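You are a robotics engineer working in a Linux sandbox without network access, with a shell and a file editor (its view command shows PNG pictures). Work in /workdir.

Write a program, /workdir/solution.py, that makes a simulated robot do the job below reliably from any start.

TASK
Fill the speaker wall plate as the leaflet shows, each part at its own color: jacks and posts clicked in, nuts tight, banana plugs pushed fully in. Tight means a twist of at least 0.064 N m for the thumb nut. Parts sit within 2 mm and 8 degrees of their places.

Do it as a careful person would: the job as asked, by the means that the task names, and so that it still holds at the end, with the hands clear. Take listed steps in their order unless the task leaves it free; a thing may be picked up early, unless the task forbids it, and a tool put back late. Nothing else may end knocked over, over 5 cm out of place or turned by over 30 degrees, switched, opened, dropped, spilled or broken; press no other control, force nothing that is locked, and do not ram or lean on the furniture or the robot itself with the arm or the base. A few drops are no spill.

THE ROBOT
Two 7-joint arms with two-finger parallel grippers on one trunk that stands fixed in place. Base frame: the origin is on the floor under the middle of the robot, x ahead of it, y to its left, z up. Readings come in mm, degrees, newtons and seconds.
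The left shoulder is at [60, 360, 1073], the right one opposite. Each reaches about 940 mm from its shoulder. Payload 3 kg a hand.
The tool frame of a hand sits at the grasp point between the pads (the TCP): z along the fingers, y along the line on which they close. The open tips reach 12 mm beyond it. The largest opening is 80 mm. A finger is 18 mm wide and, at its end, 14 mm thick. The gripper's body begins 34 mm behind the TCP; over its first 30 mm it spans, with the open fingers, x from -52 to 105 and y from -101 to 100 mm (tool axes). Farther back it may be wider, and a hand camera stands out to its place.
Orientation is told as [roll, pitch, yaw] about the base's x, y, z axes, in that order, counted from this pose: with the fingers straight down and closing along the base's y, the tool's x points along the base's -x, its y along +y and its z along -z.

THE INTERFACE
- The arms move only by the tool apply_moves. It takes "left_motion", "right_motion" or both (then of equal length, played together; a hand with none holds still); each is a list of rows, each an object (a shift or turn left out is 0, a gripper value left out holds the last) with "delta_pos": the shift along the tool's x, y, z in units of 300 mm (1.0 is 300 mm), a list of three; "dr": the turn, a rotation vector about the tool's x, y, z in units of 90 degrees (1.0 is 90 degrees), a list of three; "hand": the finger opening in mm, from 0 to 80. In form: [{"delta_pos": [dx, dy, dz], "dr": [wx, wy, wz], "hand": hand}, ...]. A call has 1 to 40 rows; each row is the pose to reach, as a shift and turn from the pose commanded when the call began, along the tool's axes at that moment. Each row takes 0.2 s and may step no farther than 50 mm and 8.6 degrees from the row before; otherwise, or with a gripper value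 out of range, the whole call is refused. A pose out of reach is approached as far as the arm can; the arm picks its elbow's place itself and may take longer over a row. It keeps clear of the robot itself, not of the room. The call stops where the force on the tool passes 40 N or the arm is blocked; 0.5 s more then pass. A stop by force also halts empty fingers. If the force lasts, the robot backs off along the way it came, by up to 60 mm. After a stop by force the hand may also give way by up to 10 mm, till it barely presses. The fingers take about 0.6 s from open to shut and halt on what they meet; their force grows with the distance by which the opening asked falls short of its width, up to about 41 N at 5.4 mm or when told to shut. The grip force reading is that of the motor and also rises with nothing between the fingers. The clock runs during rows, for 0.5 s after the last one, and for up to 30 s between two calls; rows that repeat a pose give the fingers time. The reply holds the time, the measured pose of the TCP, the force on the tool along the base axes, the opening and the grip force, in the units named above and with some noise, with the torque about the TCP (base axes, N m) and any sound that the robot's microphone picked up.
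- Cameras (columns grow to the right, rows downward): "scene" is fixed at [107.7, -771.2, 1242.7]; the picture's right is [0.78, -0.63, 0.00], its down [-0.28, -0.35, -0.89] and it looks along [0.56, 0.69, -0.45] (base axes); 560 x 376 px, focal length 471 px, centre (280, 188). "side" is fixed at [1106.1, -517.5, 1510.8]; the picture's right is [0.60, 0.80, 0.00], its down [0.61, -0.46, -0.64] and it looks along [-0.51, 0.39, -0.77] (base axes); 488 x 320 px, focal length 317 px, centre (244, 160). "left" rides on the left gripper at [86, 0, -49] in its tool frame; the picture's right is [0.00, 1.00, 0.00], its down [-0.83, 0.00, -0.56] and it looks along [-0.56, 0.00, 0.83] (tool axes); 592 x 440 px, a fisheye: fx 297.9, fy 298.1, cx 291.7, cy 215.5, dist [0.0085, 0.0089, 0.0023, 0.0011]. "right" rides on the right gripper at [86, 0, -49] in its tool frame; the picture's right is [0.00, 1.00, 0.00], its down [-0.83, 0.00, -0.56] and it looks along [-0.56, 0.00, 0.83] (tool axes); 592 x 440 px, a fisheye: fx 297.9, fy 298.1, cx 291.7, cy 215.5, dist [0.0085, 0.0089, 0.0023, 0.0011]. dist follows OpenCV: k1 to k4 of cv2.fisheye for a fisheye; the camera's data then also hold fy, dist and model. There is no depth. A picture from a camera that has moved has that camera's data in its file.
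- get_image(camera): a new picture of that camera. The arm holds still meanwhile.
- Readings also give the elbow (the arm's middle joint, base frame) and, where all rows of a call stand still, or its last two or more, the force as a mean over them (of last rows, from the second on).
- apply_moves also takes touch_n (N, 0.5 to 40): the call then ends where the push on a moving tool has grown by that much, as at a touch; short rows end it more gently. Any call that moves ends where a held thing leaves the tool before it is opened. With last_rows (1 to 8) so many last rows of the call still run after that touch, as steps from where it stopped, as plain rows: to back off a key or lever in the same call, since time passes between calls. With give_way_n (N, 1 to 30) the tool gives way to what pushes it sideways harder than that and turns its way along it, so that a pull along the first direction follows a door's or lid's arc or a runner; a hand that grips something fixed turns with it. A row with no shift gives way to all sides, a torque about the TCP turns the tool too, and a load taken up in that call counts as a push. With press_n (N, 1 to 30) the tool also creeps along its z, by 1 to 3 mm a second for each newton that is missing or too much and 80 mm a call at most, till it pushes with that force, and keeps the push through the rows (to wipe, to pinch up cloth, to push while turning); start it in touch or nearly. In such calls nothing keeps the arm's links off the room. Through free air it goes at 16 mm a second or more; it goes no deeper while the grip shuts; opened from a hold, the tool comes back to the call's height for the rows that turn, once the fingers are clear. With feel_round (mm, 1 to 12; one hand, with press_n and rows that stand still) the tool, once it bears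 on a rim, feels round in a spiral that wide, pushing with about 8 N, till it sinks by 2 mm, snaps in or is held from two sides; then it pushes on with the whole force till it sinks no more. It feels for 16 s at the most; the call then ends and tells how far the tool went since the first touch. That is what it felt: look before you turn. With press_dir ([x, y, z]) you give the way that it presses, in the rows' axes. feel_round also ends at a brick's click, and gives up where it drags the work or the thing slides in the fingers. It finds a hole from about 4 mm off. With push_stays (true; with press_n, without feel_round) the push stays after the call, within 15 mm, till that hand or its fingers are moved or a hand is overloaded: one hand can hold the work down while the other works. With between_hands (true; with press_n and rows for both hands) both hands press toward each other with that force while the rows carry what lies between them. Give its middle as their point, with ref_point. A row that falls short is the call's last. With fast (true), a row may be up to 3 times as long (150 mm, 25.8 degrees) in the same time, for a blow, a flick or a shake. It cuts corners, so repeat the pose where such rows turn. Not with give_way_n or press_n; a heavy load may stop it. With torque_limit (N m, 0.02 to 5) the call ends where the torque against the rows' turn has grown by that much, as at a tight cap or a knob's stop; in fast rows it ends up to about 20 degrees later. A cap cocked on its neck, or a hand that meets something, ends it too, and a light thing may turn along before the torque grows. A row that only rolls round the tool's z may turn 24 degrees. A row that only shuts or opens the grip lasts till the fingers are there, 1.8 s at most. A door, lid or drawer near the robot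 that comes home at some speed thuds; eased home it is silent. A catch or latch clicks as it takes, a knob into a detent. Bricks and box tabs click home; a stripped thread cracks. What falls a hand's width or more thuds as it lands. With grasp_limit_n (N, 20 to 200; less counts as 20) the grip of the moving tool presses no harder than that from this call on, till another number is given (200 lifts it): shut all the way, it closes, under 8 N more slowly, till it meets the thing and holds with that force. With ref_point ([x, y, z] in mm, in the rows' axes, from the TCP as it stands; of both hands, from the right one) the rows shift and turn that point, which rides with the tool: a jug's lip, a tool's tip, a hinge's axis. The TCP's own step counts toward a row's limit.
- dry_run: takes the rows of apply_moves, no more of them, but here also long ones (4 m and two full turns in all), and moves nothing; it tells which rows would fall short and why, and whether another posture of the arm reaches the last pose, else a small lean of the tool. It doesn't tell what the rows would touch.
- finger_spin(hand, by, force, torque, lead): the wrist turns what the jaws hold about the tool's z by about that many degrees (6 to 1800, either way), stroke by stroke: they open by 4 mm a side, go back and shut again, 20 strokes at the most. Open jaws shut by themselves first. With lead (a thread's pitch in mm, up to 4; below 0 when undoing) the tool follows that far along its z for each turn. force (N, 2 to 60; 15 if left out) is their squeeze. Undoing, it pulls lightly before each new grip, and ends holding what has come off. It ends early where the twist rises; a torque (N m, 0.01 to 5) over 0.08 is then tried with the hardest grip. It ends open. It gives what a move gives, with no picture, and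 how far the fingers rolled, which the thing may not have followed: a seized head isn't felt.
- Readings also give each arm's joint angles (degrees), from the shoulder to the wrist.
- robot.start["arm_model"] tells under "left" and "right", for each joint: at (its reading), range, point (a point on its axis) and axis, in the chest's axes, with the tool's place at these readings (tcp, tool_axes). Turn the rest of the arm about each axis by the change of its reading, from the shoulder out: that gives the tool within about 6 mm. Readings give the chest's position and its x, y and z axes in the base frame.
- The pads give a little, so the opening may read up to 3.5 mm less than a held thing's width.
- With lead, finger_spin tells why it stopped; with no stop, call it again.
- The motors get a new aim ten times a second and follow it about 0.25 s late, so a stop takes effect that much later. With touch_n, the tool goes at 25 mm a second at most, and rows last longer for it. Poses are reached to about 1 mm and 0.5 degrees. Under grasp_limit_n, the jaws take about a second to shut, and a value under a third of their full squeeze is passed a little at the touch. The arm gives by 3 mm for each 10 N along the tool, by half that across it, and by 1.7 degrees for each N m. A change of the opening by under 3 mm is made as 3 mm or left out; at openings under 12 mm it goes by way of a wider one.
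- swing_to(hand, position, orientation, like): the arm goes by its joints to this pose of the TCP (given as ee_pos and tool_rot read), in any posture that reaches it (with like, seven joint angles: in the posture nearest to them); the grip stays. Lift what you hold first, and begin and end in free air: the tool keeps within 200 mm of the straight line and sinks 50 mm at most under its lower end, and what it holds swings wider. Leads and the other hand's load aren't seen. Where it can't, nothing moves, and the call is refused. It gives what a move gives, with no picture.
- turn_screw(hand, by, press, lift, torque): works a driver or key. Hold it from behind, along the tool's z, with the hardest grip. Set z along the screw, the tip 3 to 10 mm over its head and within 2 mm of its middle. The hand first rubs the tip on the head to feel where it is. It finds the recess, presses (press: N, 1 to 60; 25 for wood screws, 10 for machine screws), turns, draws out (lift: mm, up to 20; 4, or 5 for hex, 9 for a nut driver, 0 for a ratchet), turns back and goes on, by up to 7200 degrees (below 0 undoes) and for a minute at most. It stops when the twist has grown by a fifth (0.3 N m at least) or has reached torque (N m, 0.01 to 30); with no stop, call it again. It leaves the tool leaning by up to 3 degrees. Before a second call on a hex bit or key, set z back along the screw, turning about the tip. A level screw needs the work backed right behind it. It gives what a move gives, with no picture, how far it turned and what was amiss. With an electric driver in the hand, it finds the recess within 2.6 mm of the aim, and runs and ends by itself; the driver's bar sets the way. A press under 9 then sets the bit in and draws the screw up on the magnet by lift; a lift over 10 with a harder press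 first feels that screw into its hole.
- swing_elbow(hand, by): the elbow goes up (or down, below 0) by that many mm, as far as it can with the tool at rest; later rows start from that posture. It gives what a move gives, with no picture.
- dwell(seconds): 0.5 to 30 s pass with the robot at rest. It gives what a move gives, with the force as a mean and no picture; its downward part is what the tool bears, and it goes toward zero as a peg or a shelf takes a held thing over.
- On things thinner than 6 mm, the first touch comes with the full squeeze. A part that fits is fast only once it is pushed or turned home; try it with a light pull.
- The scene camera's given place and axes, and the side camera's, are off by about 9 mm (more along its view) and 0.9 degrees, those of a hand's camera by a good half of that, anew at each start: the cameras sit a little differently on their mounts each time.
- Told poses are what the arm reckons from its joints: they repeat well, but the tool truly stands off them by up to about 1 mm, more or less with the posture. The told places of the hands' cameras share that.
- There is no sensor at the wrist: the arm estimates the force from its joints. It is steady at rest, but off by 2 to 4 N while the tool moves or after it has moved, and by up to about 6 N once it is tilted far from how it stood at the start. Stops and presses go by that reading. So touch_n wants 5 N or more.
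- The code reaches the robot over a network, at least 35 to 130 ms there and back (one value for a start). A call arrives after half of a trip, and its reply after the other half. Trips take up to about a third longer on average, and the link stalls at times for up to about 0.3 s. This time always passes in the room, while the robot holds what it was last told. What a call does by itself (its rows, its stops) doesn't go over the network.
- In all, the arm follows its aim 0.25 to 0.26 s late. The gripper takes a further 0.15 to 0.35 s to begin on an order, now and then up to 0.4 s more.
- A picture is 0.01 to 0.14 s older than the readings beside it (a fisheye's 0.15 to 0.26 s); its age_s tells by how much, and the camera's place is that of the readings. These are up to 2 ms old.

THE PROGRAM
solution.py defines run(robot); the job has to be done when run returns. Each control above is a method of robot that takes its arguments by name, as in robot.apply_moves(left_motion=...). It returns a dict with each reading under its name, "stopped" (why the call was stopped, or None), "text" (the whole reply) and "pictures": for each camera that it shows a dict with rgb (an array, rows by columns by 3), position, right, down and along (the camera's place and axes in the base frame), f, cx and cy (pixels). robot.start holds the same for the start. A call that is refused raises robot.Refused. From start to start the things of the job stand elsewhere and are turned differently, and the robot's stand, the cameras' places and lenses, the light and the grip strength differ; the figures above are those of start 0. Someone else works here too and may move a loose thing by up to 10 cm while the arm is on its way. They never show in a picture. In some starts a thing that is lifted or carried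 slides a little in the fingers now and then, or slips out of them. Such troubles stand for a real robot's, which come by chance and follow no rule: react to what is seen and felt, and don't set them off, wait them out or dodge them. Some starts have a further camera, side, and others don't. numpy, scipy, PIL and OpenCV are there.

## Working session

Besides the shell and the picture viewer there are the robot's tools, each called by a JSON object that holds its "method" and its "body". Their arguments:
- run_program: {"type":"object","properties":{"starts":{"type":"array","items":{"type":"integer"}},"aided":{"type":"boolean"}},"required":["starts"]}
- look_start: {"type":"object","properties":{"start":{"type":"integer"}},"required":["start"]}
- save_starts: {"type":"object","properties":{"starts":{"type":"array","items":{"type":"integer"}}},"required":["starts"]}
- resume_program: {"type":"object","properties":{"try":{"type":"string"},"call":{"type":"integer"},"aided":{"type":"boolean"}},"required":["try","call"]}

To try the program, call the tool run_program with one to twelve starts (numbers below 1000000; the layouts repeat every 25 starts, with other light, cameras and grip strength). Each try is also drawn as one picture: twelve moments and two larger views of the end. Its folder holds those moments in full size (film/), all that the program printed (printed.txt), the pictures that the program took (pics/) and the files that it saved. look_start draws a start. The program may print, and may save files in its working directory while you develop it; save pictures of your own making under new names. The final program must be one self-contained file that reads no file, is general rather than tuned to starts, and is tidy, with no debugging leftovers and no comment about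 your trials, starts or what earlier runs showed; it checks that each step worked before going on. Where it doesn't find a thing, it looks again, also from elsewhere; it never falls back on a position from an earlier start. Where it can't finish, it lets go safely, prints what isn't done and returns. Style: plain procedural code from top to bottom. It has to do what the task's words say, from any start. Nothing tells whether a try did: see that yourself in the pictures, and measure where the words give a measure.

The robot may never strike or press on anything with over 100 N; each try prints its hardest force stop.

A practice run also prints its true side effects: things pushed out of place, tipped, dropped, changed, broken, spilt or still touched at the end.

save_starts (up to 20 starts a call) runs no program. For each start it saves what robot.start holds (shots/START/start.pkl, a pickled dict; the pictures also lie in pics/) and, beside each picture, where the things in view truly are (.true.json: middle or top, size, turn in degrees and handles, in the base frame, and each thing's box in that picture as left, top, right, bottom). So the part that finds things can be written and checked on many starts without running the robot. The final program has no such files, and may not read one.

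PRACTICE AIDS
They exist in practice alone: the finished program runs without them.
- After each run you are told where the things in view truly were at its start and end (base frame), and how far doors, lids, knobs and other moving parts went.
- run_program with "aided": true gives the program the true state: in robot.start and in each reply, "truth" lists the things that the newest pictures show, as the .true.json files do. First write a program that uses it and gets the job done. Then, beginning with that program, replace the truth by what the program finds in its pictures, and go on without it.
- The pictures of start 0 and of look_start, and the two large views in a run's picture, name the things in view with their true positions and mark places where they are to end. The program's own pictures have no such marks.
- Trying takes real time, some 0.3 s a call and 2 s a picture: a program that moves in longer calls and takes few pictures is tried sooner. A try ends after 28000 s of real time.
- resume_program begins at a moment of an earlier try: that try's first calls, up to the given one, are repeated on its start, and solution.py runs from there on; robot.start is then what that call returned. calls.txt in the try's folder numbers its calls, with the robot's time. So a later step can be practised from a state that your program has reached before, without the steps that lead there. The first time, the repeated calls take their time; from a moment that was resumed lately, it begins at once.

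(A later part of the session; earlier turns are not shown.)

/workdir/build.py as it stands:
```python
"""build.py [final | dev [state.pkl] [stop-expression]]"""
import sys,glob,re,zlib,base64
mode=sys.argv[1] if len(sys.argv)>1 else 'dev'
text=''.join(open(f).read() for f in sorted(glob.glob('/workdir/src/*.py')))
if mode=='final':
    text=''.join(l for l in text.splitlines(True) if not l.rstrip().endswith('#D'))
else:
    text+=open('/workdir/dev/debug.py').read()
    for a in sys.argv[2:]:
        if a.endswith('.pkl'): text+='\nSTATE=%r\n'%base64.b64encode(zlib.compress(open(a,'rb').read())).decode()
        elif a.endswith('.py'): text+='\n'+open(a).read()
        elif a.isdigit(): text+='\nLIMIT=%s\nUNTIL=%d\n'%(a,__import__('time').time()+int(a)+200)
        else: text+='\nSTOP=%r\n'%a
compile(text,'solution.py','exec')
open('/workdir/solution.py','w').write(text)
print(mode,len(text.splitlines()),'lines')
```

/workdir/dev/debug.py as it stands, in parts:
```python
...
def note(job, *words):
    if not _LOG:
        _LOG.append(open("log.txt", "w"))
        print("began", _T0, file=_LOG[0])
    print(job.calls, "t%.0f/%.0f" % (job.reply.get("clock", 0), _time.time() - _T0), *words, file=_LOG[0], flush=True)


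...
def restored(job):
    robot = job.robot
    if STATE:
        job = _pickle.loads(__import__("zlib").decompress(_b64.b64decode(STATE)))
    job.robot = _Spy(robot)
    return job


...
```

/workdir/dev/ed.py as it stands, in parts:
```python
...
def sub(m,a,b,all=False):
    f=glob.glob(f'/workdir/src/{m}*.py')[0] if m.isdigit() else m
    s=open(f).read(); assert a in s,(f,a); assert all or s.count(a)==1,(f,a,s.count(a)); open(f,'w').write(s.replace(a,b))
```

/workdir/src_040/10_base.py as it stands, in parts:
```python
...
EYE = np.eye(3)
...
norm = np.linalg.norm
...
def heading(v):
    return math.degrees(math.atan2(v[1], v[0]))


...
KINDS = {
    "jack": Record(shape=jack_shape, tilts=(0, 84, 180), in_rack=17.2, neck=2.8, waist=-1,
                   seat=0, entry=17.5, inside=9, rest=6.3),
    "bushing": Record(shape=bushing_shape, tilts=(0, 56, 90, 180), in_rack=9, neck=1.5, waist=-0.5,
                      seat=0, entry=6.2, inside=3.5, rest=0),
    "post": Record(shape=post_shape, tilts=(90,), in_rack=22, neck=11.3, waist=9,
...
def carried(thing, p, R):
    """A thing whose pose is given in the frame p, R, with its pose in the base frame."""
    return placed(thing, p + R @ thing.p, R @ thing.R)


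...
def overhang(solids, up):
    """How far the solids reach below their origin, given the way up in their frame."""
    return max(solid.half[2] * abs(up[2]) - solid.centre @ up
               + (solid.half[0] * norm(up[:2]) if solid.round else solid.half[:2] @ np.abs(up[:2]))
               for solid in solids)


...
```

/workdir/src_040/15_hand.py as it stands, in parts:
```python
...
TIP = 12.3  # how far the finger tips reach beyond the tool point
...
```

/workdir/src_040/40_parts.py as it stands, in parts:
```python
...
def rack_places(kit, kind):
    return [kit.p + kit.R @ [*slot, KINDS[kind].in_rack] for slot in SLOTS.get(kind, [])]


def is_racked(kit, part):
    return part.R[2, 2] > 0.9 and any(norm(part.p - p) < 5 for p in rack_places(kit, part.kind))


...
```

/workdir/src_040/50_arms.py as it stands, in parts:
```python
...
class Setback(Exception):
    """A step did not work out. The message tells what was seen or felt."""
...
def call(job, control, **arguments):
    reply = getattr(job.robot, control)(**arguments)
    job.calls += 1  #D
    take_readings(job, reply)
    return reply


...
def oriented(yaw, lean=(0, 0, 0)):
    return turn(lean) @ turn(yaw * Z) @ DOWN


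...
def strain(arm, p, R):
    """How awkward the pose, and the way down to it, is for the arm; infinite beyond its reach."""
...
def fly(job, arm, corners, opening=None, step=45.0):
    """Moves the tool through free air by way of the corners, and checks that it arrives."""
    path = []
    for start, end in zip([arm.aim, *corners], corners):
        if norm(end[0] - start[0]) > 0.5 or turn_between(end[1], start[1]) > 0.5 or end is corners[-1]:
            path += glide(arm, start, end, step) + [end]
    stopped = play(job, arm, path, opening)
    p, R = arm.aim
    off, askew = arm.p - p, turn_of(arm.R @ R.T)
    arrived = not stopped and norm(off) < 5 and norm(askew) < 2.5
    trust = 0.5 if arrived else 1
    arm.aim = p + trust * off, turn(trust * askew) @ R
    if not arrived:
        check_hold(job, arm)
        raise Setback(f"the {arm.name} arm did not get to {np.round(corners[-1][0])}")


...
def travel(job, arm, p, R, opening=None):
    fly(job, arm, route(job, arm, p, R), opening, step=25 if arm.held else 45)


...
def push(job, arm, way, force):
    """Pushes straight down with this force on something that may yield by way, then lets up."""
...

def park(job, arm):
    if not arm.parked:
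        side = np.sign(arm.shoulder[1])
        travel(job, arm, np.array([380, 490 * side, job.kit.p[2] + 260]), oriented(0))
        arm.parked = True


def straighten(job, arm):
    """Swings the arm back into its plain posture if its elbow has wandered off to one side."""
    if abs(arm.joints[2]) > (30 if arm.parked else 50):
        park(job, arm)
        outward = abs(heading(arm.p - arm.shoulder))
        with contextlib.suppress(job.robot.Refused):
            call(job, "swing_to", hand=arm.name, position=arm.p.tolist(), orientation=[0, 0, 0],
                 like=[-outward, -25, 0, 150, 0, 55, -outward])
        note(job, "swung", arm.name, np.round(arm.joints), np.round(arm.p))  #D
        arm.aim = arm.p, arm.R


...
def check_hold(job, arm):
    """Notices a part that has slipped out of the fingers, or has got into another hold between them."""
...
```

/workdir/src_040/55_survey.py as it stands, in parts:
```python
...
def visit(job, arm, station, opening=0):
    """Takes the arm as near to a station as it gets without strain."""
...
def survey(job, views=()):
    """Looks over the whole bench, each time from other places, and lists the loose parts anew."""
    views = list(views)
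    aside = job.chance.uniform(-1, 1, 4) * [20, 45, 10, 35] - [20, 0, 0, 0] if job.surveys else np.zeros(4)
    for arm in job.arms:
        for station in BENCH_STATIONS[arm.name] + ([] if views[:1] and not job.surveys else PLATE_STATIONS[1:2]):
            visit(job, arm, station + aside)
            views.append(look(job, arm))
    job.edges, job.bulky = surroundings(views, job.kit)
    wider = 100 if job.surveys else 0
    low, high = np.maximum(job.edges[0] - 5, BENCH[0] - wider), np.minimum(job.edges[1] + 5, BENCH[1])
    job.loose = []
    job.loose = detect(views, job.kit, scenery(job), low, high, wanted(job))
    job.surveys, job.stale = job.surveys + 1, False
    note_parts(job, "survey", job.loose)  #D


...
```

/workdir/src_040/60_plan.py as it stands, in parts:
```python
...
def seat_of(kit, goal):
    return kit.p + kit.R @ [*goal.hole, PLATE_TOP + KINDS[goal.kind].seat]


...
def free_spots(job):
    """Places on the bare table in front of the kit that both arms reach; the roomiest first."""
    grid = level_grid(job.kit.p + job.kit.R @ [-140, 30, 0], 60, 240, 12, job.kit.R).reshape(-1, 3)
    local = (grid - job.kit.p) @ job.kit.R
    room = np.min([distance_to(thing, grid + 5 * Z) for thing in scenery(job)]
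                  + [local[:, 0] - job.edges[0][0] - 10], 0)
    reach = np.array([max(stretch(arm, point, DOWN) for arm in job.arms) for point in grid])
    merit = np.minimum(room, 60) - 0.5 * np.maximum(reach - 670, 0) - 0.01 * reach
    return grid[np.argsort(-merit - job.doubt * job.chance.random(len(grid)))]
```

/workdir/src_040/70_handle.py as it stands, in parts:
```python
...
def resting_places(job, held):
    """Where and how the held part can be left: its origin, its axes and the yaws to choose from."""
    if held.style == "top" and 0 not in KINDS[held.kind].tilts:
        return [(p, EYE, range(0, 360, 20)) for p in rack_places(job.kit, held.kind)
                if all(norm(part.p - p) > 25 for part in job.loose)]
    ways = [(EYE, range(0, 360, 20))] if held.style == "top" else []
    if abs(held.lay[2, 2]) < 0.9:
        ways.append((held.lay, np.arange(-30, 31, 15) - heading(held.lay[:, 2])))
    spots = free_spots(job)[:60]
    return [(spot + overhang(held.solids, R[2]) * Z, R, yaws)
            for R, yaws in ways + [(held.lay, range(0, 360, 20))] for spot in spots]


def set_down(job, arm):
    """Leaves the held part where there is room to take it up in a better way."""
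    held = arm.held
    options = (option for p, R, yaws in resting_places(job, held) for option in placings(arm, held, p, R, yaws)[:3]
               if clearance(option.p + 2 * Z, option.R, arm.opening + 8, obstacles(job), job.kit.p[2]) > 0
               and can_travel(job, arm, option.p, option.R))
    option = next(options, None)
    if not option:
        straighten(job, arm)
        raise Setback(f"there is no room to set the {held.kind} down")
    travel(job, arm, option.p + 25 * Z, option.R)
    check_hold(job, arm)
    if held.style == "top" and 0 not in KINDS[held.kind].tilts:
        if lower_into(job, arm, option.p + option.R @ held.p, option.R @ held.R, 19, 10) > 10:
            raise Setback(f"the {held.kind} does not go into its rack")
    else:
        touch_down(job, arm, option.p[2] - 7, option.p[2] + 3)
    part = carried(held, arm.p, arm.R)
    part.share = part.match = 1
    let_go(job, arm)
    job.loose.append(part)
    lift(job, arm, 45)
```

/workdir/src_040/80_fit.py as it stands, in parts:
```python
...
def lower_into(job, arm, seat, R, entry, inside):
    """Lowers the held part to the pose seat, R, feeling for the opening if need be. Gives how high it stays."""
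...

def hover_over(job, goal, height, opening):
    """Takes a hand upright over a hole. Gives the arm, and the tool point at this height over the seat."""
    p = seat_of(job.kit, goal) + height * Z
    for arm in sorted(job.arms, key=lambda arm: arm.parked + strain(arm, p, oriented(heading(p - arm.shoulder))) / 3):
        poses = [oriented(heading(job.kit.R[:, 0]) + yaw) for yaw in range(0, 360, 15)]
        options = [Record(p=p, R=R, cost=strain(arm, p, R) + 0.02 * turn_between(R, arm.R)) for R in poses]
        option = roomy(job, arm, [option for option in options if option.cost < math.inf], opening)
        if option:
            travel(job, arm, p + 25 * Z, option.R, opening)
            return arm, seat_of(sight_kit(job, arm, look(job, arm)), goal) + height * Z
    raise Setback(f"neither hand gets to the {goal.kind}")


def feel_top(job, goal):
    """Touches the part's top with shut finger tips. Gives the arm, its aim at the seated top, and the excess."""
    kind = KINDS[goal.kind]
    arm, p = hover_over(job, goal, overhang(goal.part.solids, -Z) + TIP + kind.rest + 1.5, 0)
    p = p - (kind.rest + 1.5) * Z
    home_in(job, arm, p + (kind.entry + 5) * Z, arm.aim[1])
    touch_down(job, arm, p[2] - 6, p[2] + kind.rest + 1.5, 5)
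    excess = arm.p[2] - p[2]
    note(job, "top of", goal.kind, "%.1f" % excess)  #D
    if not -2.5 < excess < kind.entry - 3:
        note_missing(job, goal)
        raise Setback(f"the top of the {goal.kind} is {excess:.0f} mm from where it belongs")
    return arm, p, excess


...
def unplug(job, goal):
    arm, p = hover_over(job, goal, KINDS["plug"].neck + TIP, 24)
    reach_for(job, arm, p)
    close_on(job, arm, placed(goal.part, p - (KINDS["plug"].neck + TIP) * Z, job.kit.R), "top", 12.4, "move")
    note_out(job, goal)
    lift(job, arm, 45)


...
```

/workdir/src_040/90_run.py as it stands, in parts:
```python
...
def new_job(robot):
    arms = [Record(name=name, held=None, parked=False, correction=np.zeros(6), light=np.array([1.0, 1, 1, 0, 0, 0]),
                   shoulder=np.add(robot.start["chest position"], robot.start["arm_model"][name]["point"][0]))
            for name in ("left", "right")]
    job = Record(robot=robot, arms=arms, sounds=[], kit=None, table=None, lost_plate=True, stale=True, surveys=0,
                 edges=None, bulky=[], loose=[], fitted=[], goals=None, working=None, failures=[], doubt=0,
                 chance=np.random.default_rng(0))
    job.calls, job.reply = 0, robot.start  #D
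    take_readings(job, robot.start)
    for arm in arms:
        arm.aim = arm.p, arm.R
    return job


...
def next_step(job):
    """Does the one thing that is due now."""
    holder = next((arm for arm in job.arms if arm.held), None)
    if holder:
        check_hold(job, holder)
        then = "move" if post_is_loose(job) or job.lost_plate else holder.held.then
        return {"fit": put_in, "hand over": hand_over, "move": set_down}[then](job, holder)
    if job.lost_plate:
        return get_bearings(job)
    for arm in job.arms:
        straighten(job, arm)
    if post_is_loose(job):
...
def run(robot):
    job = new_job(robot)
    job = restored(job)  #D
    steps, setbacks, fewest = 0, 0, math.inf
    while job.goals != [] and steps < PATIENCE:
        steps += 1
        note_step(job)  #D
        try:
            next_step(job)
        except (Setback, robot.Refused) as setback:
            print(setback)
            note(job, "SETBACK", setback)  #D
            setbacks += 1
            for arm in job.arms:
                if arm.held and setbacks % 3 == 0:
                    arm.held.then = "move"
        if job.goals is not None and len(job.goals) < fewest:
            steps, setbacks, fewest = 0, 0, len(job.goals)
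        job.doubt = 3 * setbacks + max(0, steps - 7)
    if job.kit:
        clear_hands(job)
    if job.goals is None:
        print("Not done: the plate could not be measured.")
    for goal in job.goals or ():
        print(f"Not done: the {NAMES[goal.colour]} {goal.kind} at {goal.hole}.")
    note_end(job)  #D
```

```bash
cd /workdir/dev; cat ed.py; cat > e30.py <<'EOF'
from ed import sub
sub('50','''        check_hold(job, arm)
        raise Setback(f"the {arm.name} arm did not get to''','''        check_hold(job, arm)
        job.tangled = True
        raise Setback(f"the {arm.name} arm did not get to''')
sub('50','''def park(job, arm):
    if not arm.parked:
        side = np.sign(arm.shoulder[1])
        travel(job, arm, np.array([380, 490 * side, job.kit.p[2] + 260]), oriented(0))
        arm.parked = True


def straighten(job, arm):
    """Swings the arm back into its plain posture if its elbow has wandered off to one side."""
    if abs(arm.joints[2]) > (30 if arm.parked else 50):
        park(job, arm)
        outward = abs(heading(arm.p - arm.shoulder))
        with contextlib.suppress(job.robot.Refused):
            call(job, "swing_to", hand=arm.name, position=arm.p.tolist(), orientation=[0, 0, 0],
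                 like=[-outward, -25, 0, 150, 0, 55, -outward])
        note(job, "swung", arm.name, np.round(arm.joints), np.round(arm.p))  #D
        arm.aim = arm.p, arm.R
''','''def waiting_place(job, arm):
    """Where the arm waits: to one side, or over the table while it holds a part."""
    side, (x, y, z) = np.sign(arm.shoulder[1]), job.kit.p
    return np.array([max(x - 130, 450), y + 150 * side, z + 230] if arm.held else [380, 490 * side, z + 260])


def swing(job, arm):
    """Takes the arm by its joints, high over the table, to its waiting place and into its plain posture."""
    p = waiting_place(job, arm)
    inward = -np.sign(arm.shoulder[1]) * heading(p - arm.shoulder)
    plain = {"like": [inward, -25, 0, 150, 0, 55, inward]}
    for posture in (plain, {}) if arm.p[2] > job.kit.p[2] + 120 else ():
        with contextlib.suppress(job.robot.Refused):
            call(job, "swing_to", hand=arm.name, position=p.tolist(), orientation=[0, 0, 0], **posture)
            break
    note(job, "swung", arm.name, np.round(arm.joints), np.round(arm.p))  #D
    arm.aim = arm.p, arm.R
    if norm(arm.p - p) > 20:
        raise Setback(f"the {arm.name} arm cannot get out of the way")


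def park(job, arm):
    if not arm.parked:
        try:
            travel(job, arm, waiting_place(job, arm), oriented(0))
        except Setback:
            swing(job, arm)
        arm.parked = not arm.held


def straighten(job, arm):
    """Brings the arm back into its plain posture if its elbow or its forearm has wandered off."""
    if abs(arm.joints[2]) > (30 if arm.parked else 50) or abs(arm.joints[4]) > (60 if arm.parked else 120):
        park(job, arm)
        swing(job, arm)


def untangle(job):
    """Brings both arms into their plain posture, an empty one first."""
    for arm in sorted(job.arms, key=lambda arm: arm.held is not None):
        park(job, arm)
        swing(job, arm)
    job.tangled = False
''')
sub('70','''        straighten(job, arm)
        raise Setback(f"there is no room''','''        raise Setback(f"there is no room''')
sub('70','''    """Where and how the held part can be left: its origin, its axes and the yaws to choose from."""
    if held.style == "top" and 0 not in KINDS[held.kind].tilts:
        return [(p, EYE, range(0, 360, 20)) for p in rack_places(job.kit, held.kind)
                if all(norm(part.p - p) > 25 for part in job.loose)]
    ways = [(EYE, range(0, 360, 20))] if held.style == "top" else []
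    if abs(held.lay[2, 2]) < 0.9:
        ways.append((held.lay, np.arange(-30, 31, 15) - heading(held.lay[:, 2])))
    spots = free_spots(job)[:60]
    return [(spot + overhang(held.solids, R[2]) * Z, R, yaws)
            for R, yaws in ways + [(held.lay, range(0, 360, 20))] for spot in spots]
''','''    """Where and how the held part can be left, the best first: its origin, its axes and the yaws to choose from."""
    any_yaw = range(0, 360, 20)
    ways, places = [], []
    if held.style == "top":
        ways.append((EYE, any_yaw))
        if 0 not in KINDS[held.kind].tilts:
            places = [(p, EYE, any_yaw) for p in rack_places(job.kit, held.kind)
                      if all(norm(part.p - p) > 25 for part in job.loose)]
    if abs(held.lay[2, 2]) < 0.9:
        ways.append((held.lay, np.arange(-30, 31, 15) - heading(held.lay[:, 2])))
    spots = free_spots(job)[:60]
    return places + [(spot + overhang(held.solids, R[2]) * Z, R, yaws)
                     for R, yaws in ways + [(held.lay, any_yaw)] for spot in spots]
''')
sub('70','''    if held.style == "top" and 0 not in KINDS[held.kind].tilts:
        if lower_into(job, arm, option.p + option.R @ held.p, option.R @ held.R, 19, 10) > 10:
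''','''    part = carried(held, option.p, option.R)
    if is_racked(job.kit, part):
        if lower_into(job, arm, part.p, part.R, 19, 10) > 10:
''')
sub('60','''    """Places on the bare table in front of the kit that both arms reach; the roomiest first."""''',
 '''    """Places on the bare table in front of the kit that both arms reach; those with room and far from the edge first."""''')
sub('60','''[local[:, 0] - job.edges[0][0] - 10], 0)''','''[(local[:, 0] - job.edges[0][0]) / 1.8], 0)''')
sub('55','''if job.surveys else np.zeros(4)''','''if job.surveys or job.doubt else 0''')
sub('55','''visit(job, arm, station + aside)''','''visit(job, arm, np.add(station, aside))''')
sub('80','''def hover_over(job, goal, height, opening):
    """Takes a hand upright over a hole. Gives the arm, and the tool point at this height over the seat."""
    p = seat_of(job.kit, goal) + height * Z
    for arm in sorted(job.arms, key=lambda arm: arm.parked + strain(arm, p, oriented(heading(p - arm.shoulder))) / 3):
''','''def hover_over(job, goal, height, opening, bound_for=()):
    """Takes a hand upright over a hole, if it can be one that also reaches the places that it is bound for.

    Gives the arm, and the tool point at this height over the seat.
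    """
    def effort(arm):
        return 3 * arm.parked + sum(min(100, strain(arm, q, oriented(heading(q - arm.shoulder)))) for q in [p, *bound_for])

    p = seat_of(job.kit, goal) + height * Z
    for arm in sorted(job.arms, key=effort):
''')
sub('80','''KINDS["plug"].neck + TIP, 24)''','''KINDS["plug"].neck + TIP, 24, rack_places(job.kit, "plug"))''')
sub('80','''    excess = arm.p[2] - p[2]
    note(job, "pressed to''','''    if goal.kind == "plug" and len(job.goals) == 1: push(job, arm, 0, 30)  #D
    excess = arm.p[2] - p[2]
    note(job, "pressed to''')
sub('90','''failures=[], doubt=0,''','''failures=[], doubt=0,''')
sub('90','''    job = Record(robot=robot, arms=arms, sounds=[], kit=None, table=None, lost_plate=True, stale=True, surveys=0,
                 edges=None, bulky=[], loose=[], fitted=[], goals=None, working=None, failures=[], doubt=0,
                 chance=np.random.default_rng(0))''','''    job = Record(robot=robot, arms=arms, sounds=[], kit=None, table=None, edges=None, bulky=[], loose=[], fitted=[],
                 goals=None, working=None, lost_plate=True, stale=True, tangled=False, surveys=0, failures=[], doubt=0,
                 chance=np.random.default_rng(0))''')
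sub('90','''    holder = next((arm for arm in job.arms if arm.held), None)
''','''    if job.tangled and job.kit:
        untangle(job)
    holder = next((arm for arm in job.arms if arm.held), None)
''')
sub('90','''            setbacks += 1
''','''            setbacks += 1
            job.tangled |= setbacks % 4 == 0
''')
EOF
python3 e30.py; cd ..; sed -i 's/^    job.robot = _Spy(robot)/    job.robot = _Spy(robot); job.tangled = getattr(job, "tangled", False)/' dev/debug.py; python3 build.py dev 'len(job.goals)<=17' 700 runs/040_start138/s0122.pkl; sed -n 120,124p runs/040_start138/calls.txt
```

```text
import glob
def sub(m,a,b,all=False):
    f=glob.glob(f'/workdir/src/{m}*.py')[0] if m.isdigit() else m
    s=open(f).read(); assert a in s,(f,a); assert all or s.count(a)==1,(f,a,s.count(a)); open(f,'w').write(s.replace(a,b))
dev 2161 lines
120 225.7 s apply_moves
121 226.9 s apply_moves
122 228.3 s apply_moves
123 233.3 s apply_moves
124 236.2 s apply_moves
```

```bash
cd /workdir && ls src dev && python3 build.py dev 'len(job.goals)<=17' 700 runs/040_start138/s0122.pkl && wc solution.py
```

```text
dev:
T.py
V.py
a.log
b.log
ba.py
ba2.py
ba8.pkl
base0.py
base1.py
cal.pkl
cam.py
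debug.py
det.pkl
deta.bak
deta.pkl
detb.pkl
detx.pkl
e1.py
e10.py
e11.py
e12.py
e13.py
e14.py
e15.py
e16.py
e17.py
e18.py
e19.py
e2.py
e20.py
e21.py
e22.py
e23.py
e24.py
e25.py
e26.py
e27.py
e28.py
e29.py
e3.py
e30.py
e4.py
e5.py
e6.py
e7.py
e8.py
e9.py
ed.py
edgefit.py
f1.py
far.py
fitfix.py
fitk.py
fitk2.py
fitparts.py
fs.py
g1.py
g2.log
g2.pkl
g2.py
g3.py
h1.py
h2.py
h3.py
h4.py
h5.py
hand.py
j1.py
k1.py
k2.py
k3.py
kdata.pkl
lay.py
lay2.py
lg
lg.sh
p1.py
p2.py
px.pkl
q1.py
r1.py
r2.py
r2a.log
r2b.log
r3.py
sv.py
sv2.py
sv3.py
t1.py
t10.py
t11.py
t12.py
t13.py
t14.py
t15.py
t16.py
t17.py
t18.py
t19.log
t19.py
t2.py
t20.py
t3.py
t4.py
t5.py
t6.py
t7.py
t8.py
t9.py
tr.py
u1.py
u2.py
vs.py
w1.py
w2.py
w3.py
x_dry.py
x_mini.py
x_nut.py
x_take.py

src:
10_base.py
15_hand.py
20_sight.py
30_plate.py
40_parts.py
50_arms.py
55_survey.py
60_plan.py
70_handle.py
80_fit.py
90_run.py
dev 2161 lines
  2161  12842 144106 solution.py
```

{"method": "resume_program", "body": {"try": "040_start138", "call": 122, "aided": true}}

```text
start 138: the program ran to its end; ended at 287 s after 34 calls; force stops 1, the hardest at 40 N; side effects: none; picture: runs/041_start138/film.png
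truly, at the start (base frame, mm): insulating bushing middle [612.0, 106.0, 747.0], turned 167.0 degrees; banana plug middle [510.0, -363.0, 767.0], turned -90.0 degrees; insulating bushing middle [577.0, -76.0, 747.0], turned -5.0 degrees; banana plug middle [510.0, -271.0, 767.0], turned -90.0 degrees; insulating bushing middle [400.0, -61.0, 747.0], turned 79.0 degrees; banana plug middle [510.0, -409.0, 767.0], turned -90.0 degrees; insulating bushing middle [399.0, -15.0, 747.0], turned -42.0 degrees; banana plug middle [510.0, -317.0, 767.0], turned -90.0 degrees; binding post middle [516.0, 146.0, 749.0], turned 67.0 degrees; thumb nut middle [390.0, -206.0, 748.0], turned -116.0 degrees; binding post middle [433.0, 173.0, 749.0], turned -56.0 degrees; thumb nut middle [298.0, -387.0, 748.0], turned 32.0 degrees; binding post middle [512.0, 48.0, 749.0], turned -113.0 degrees; thumb nut middle [329.0, -260.0, 748.0], turned 79.0 degrees; binding post middle [513.0, 191.0, 749.0], turned -131.0 degrees; thumb nut middle [544.0, -342.0, 748.0], turned 67.0 degrees
truly, at the end (base frame, mm): insulating bushing middle [612.0, 106.0, 747.0], turned 167.0 degrees; banana plug middle [510.0, -363.0, 767.0], turned -90.0 degrees; insulating bushing middle [577.0, -76.0, 747.0], turned -5.0 degrees; banana plug middle [510.0, -271.0, 767.0], turned -90.0 degrees; insulating bushing middle [400.0, -61.0, 747.0], turned 79.0 degrees; banana plug middle [510.0, -409.0, 767.0], turned -90.0 degrees; insulating bushing middle [399.0, -15.0, 747.0], turned -42.0 degrees; banana plug middle [510.0, -317.0, 767.0], turned -90.0 degrees; binding post middle [516.0, 146.0, 749.0], turned 67.0 degrees; thumb nut middle [390.0, -206.0, 748.0], turned -116.0 degrees; binding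 post middle [433.0, 173.0, 749.0], turned -56.0 degrees; thumb nut middle [298.0, -387.0, 748.0], turned 32.0 degrees; binding post middle [512.0, 48.0, 749.0], turned -113.0 degrees; thumb nut middle [329.0, -260.0, 748.0], turned 79.0 degrees; binding post middle [513.0, 191.0, 749.0], turned -131.0 degrees; thumb nut middle [544.0, -342.0, 748.0], turned 67.0 degrees
stopped for debugging
```

```bash
cd /workdir && ls runs/041_start138; cat runs/041_start138/log.txt | cut -c1-220 | head -80
```

```text
calls.txt
film
film.png
log.txt
pics
printed.txt
s0122.pkl
s0134.pkl
s0147.pkl
s0156.pkl
solution.py
v0126.pkl
v0140.pkl
v0150.pkl
began 1798277802.617557
122 t228/262 STEP goals 18 held [None, ('jack', 'hand over')]
123 t233/271   mv r 21 [400.    0.4 841.7] e [0.  0.4 0.2] 0.1 F [-2.2, -1.8, -1.3] o 15.6  ['stops so far: 1, the hardest at 40 N']
124 t236/278   mv l 12 [540.2 130.1 942. ] e [0.2 0.1 1.2] 0.2 F [2.2, -0.3, -0.5] o 32.2  ['stops so far: 1, the hardest at 40 N']
125 t239/283   mv l 12 [399.7  60.1 893.4] e [-0.3 -0.  -0.4] 0.1 F [0.6, 1.1, 1.6] o 32.2  ['stops so far: 1, the hardest at 40 N']
126 t239/286 fits [(np.float64(0.58), array([-0.4,  0.4,  2. ])), (np.float64(0.6), array([-0.4,  0.3,  2.1])), (np.float64(0.59), array([-0.3,  0.2,  2.1]))]
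126 t239/286 held jack match 0.60 shift [-0.39  0.32  2.05] turn [-0.02  1.97  0.04] tilt 46 
127 t241/288   mv l 2 [399.6  38.6 866.8] e [-0.3  0.1  0.4] 0.1 F [0.9, 1.2, 1.1] o 32.2  ['stops so far: 1, the hardest at 40 N']
128 t243/291   mv l 7 [400.6  23.6 852.5] e [ 0.8 -0.6  0. ] 0.0 F [-0.4, 1.0, 1.4] o 32.2 {'touch_n': 8} ['stops so far: 1, the hardest at 40 N']
129 t244/294   mv l 1 [400.5  23.4 852.7] e [ 0.7 -0.8  0.2] 0.1 F [-0.3, 0.7, 1.5] o 18.4 {'grasp_limit_n': 20} ['stops so far: 1, the hardest at 40 N']
130 t246/296   mv l 1 [400.5  23.3 852.8] e [ 0.7 -0.9  0.3] 0.1 F [-0.1, 0.6, 1.4] o 18.2 {'grasp_limit_n': 200} ['stops so far: 1, the hardest at 40 N']
131 t247/298   mv r 1 [400.    0.5 841.6] e [ 0.   0.3 -0. ] 0.0 F [-2.2, -0.6, -2.1] o 23.7 {'grasp_limit_n': 200} ['stops so far: 1, the hardest at 40 N']
132 t248/300   mv r 4 [399.8 -37.6 881.1] e [-0.2  0.2 -0.2] 0.1 F [-0.4, -0.2, -1.2] o 23.7  ['stops so far: 1, the hardest at 40 N']
133 t250/303   mv r 22 [ 393.4 -179.5  944.9] e [ 13.4 310.5 -55.9] 68.0 F [-1.2, -0.3, 0.0] o 23.7  ['right hand out of reach, approached as far as the arm can: row 8 (row 8: joint 5, 6 at its end (1 is at the shoulder)
134 t256/310 swung right [-29. -31.   7. 160.   5.  51. -26.] [ 380. -490. 1001.]
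134 t256/310 handed [ 11.  13.  29. 144. 101.  29. -58.]
134 t256/310 STEP goals 18 held [('jack', 'fit'), None]
135 t256/311 swung right [-29. -31.   7. 160.   5.  51. -26.] [ 380. -490. 1001.]
136 t259/315   mv l 9 [450.5  59.2 970.6] e [ 0.5 -0.2 -0.2] 0.5 F [0.7, -0.3, 0.3] o 18.2  ['stops so far: 1, the hardest at 40 N']
137 t260/317 swung left [ 14.  -2.  24. 136.   1.  45.  37.] [450.  59. 971.]
139 t264/322   mv l 12 [485.8 -90.2 841.8] e [-0.8  0.4 -0. ] 0.2 F [1.1, 0.9, 0.5] o 18.2  ['stops so far: 1, the hardest at 40 N']
140 t264/324 fits [(np.float64(0.54), array([ 0.6, -0.4, -0.9])), (np.float64(0.45), array([-0.1, -0.5, -0.2])), (np.float64(0.21), array([ 0.5, -0.6,  6.3]))]
140 t264/324 held jack match 0.54 shift [ 0.56 -0.4  -0.86] turn [ 0.2   0.23 -0.07] tilt 0 
140 t264/324 marks 0.98 [-0.59 -0.49 -0.14] [ 0.01 -0.01 -0.01]
141 t265/326   mv l 3 [487.1 -91.  820.8] e [ 0.6 -0.2  0.3] 0.4 F [1.9, -0.4, 1.7] o 18.2  ['stops so far: 1, the hardest at 40 N']
142 t266/327   mv l 2 [486.7 -90.6 820.6] e [0.2 0.2 0.6] 0.3 F [1.9, -0.9, 1.7] o 18.2  ['stops so far: 1, the hardest at 40 N']
143 t269/331   mv l 19 [486.7 -90.8 811.1] e [ 0.1 -0.1 18.1] 0.3 F [2.9, 0.4, 2.8] o 18.2 {'touch_n': 6} ['stops so far: 1, the hardest at 40 N', "stopped in row 10 (left hand): the force on the tool changed by as much 
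144 t270/333   mv l 13 [486.8 -90.6 808.9] e [ 0.1  0.2 15.9] 0.2 F [2.8, -0.3, -0.9] o 18.2 {'touch_n': 6} ['stops so far: 1, the hardest at 40 N', "stopped in row 4 (left hand): the force on the tool changed by as much
145 t272/336   mv l 11 [486.8 -90.7 805.6] e [ 0.  -0.1 12.6] 0.3 F [1.9, 0.5, 1.5] o 18.2 {'touch_n': 6} ['stops so far: 1, the hardest at 40 N', "stopped in row 6 (left hand): the force on the tool changed by as much a
145 t272/336 lowered 6.6 [0.22 0.15 0.  ]
146 t273/337   mv l 1 [486.8 -90.8 805.6] e [ 0.  -0.1  0. ] 0.3 F [1.7, 0.2, 2.4] o 26.2 {'grasp_limit_n': 200} ['stops so far: 1, the hardest at 40 N']
147 t274/339   mv l 3 [485.8 -90.9 834. ] e [-1.  -0.2  0.4] 0.3 F [1.7, 1.3, -0.2] o 26.2  ['stops so far: 1, the hardest at 40 N']
147 t274/339 STEP goals 18 held [None, None]
149 t276/340   mv l 2 [485.3 -90.9 846.4] e [-0.7 -0.3 -0. ] 0.2 F [3.0, 1.0, 0.7] o 0.0  ['stops so far: 1, the hardest at 40 N']
150 t276/342 marks 0.99 [-0.58 -0.57 -0.04] [ 0.03 -0.01 -0.01]
151 t277/343   mv l 2 [485.4 -90.8 837.9] e [0.  0.4 0.3] 0.1 F [1.8, 0.6, 2.6] o 0.0  ['stops so far: 1, the hardest at 40 N']
152 t278/344   mv l 2 [485.2 -91.5 836.9] e [-0.2 -0.3 -0.2] 0.1 F [2.4, 1.1, 2.9] o 0.0  ['stops so far: 1, the hardest at 40 N']
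153 t282/348   mv l 20 [485.9 -92.2 819.1] e [ 0.6 -0.8 11.5] 0.0 F [1.8, 1.3, 1.2] o 0.0 {'touch_n': 5} ['stops so far: 1, the hardest at 40 N', "stopped in row 16 (left hand): the force on the tool changed by as much a
153 t282/348 top of jack 5.5
154 t285/352   mv l 13 [485.6 -90.8 813.2] e [ 2.2 -1.2 12.1] 0.5 F [1.4, 5.0, 24.7] o 0.0 {'touch_n': 28} ['heard: snap', 'stops so far: 1, the hardest at 40 N']
155 t286/354   mv l 3 [485.2 -90.3 813.3] e [-0.4  0.5  0.1] 0.1 F [1.6, 1.0, 1.4] o 0.0  ['stops so far: 1, the hardest at 40 N']
155 t286/354 pressed to -0.3
156 t287/355   mv l 3 [485.2 -89.3 833.6] e [-0.4  1.5  0.4] 0.2 F [1.4, 1.4, -0.3] o 0.0  ['stops so far: 1, the hardest at 40 N']
156 t287/355 STEP goals 17 held [None, None]
```

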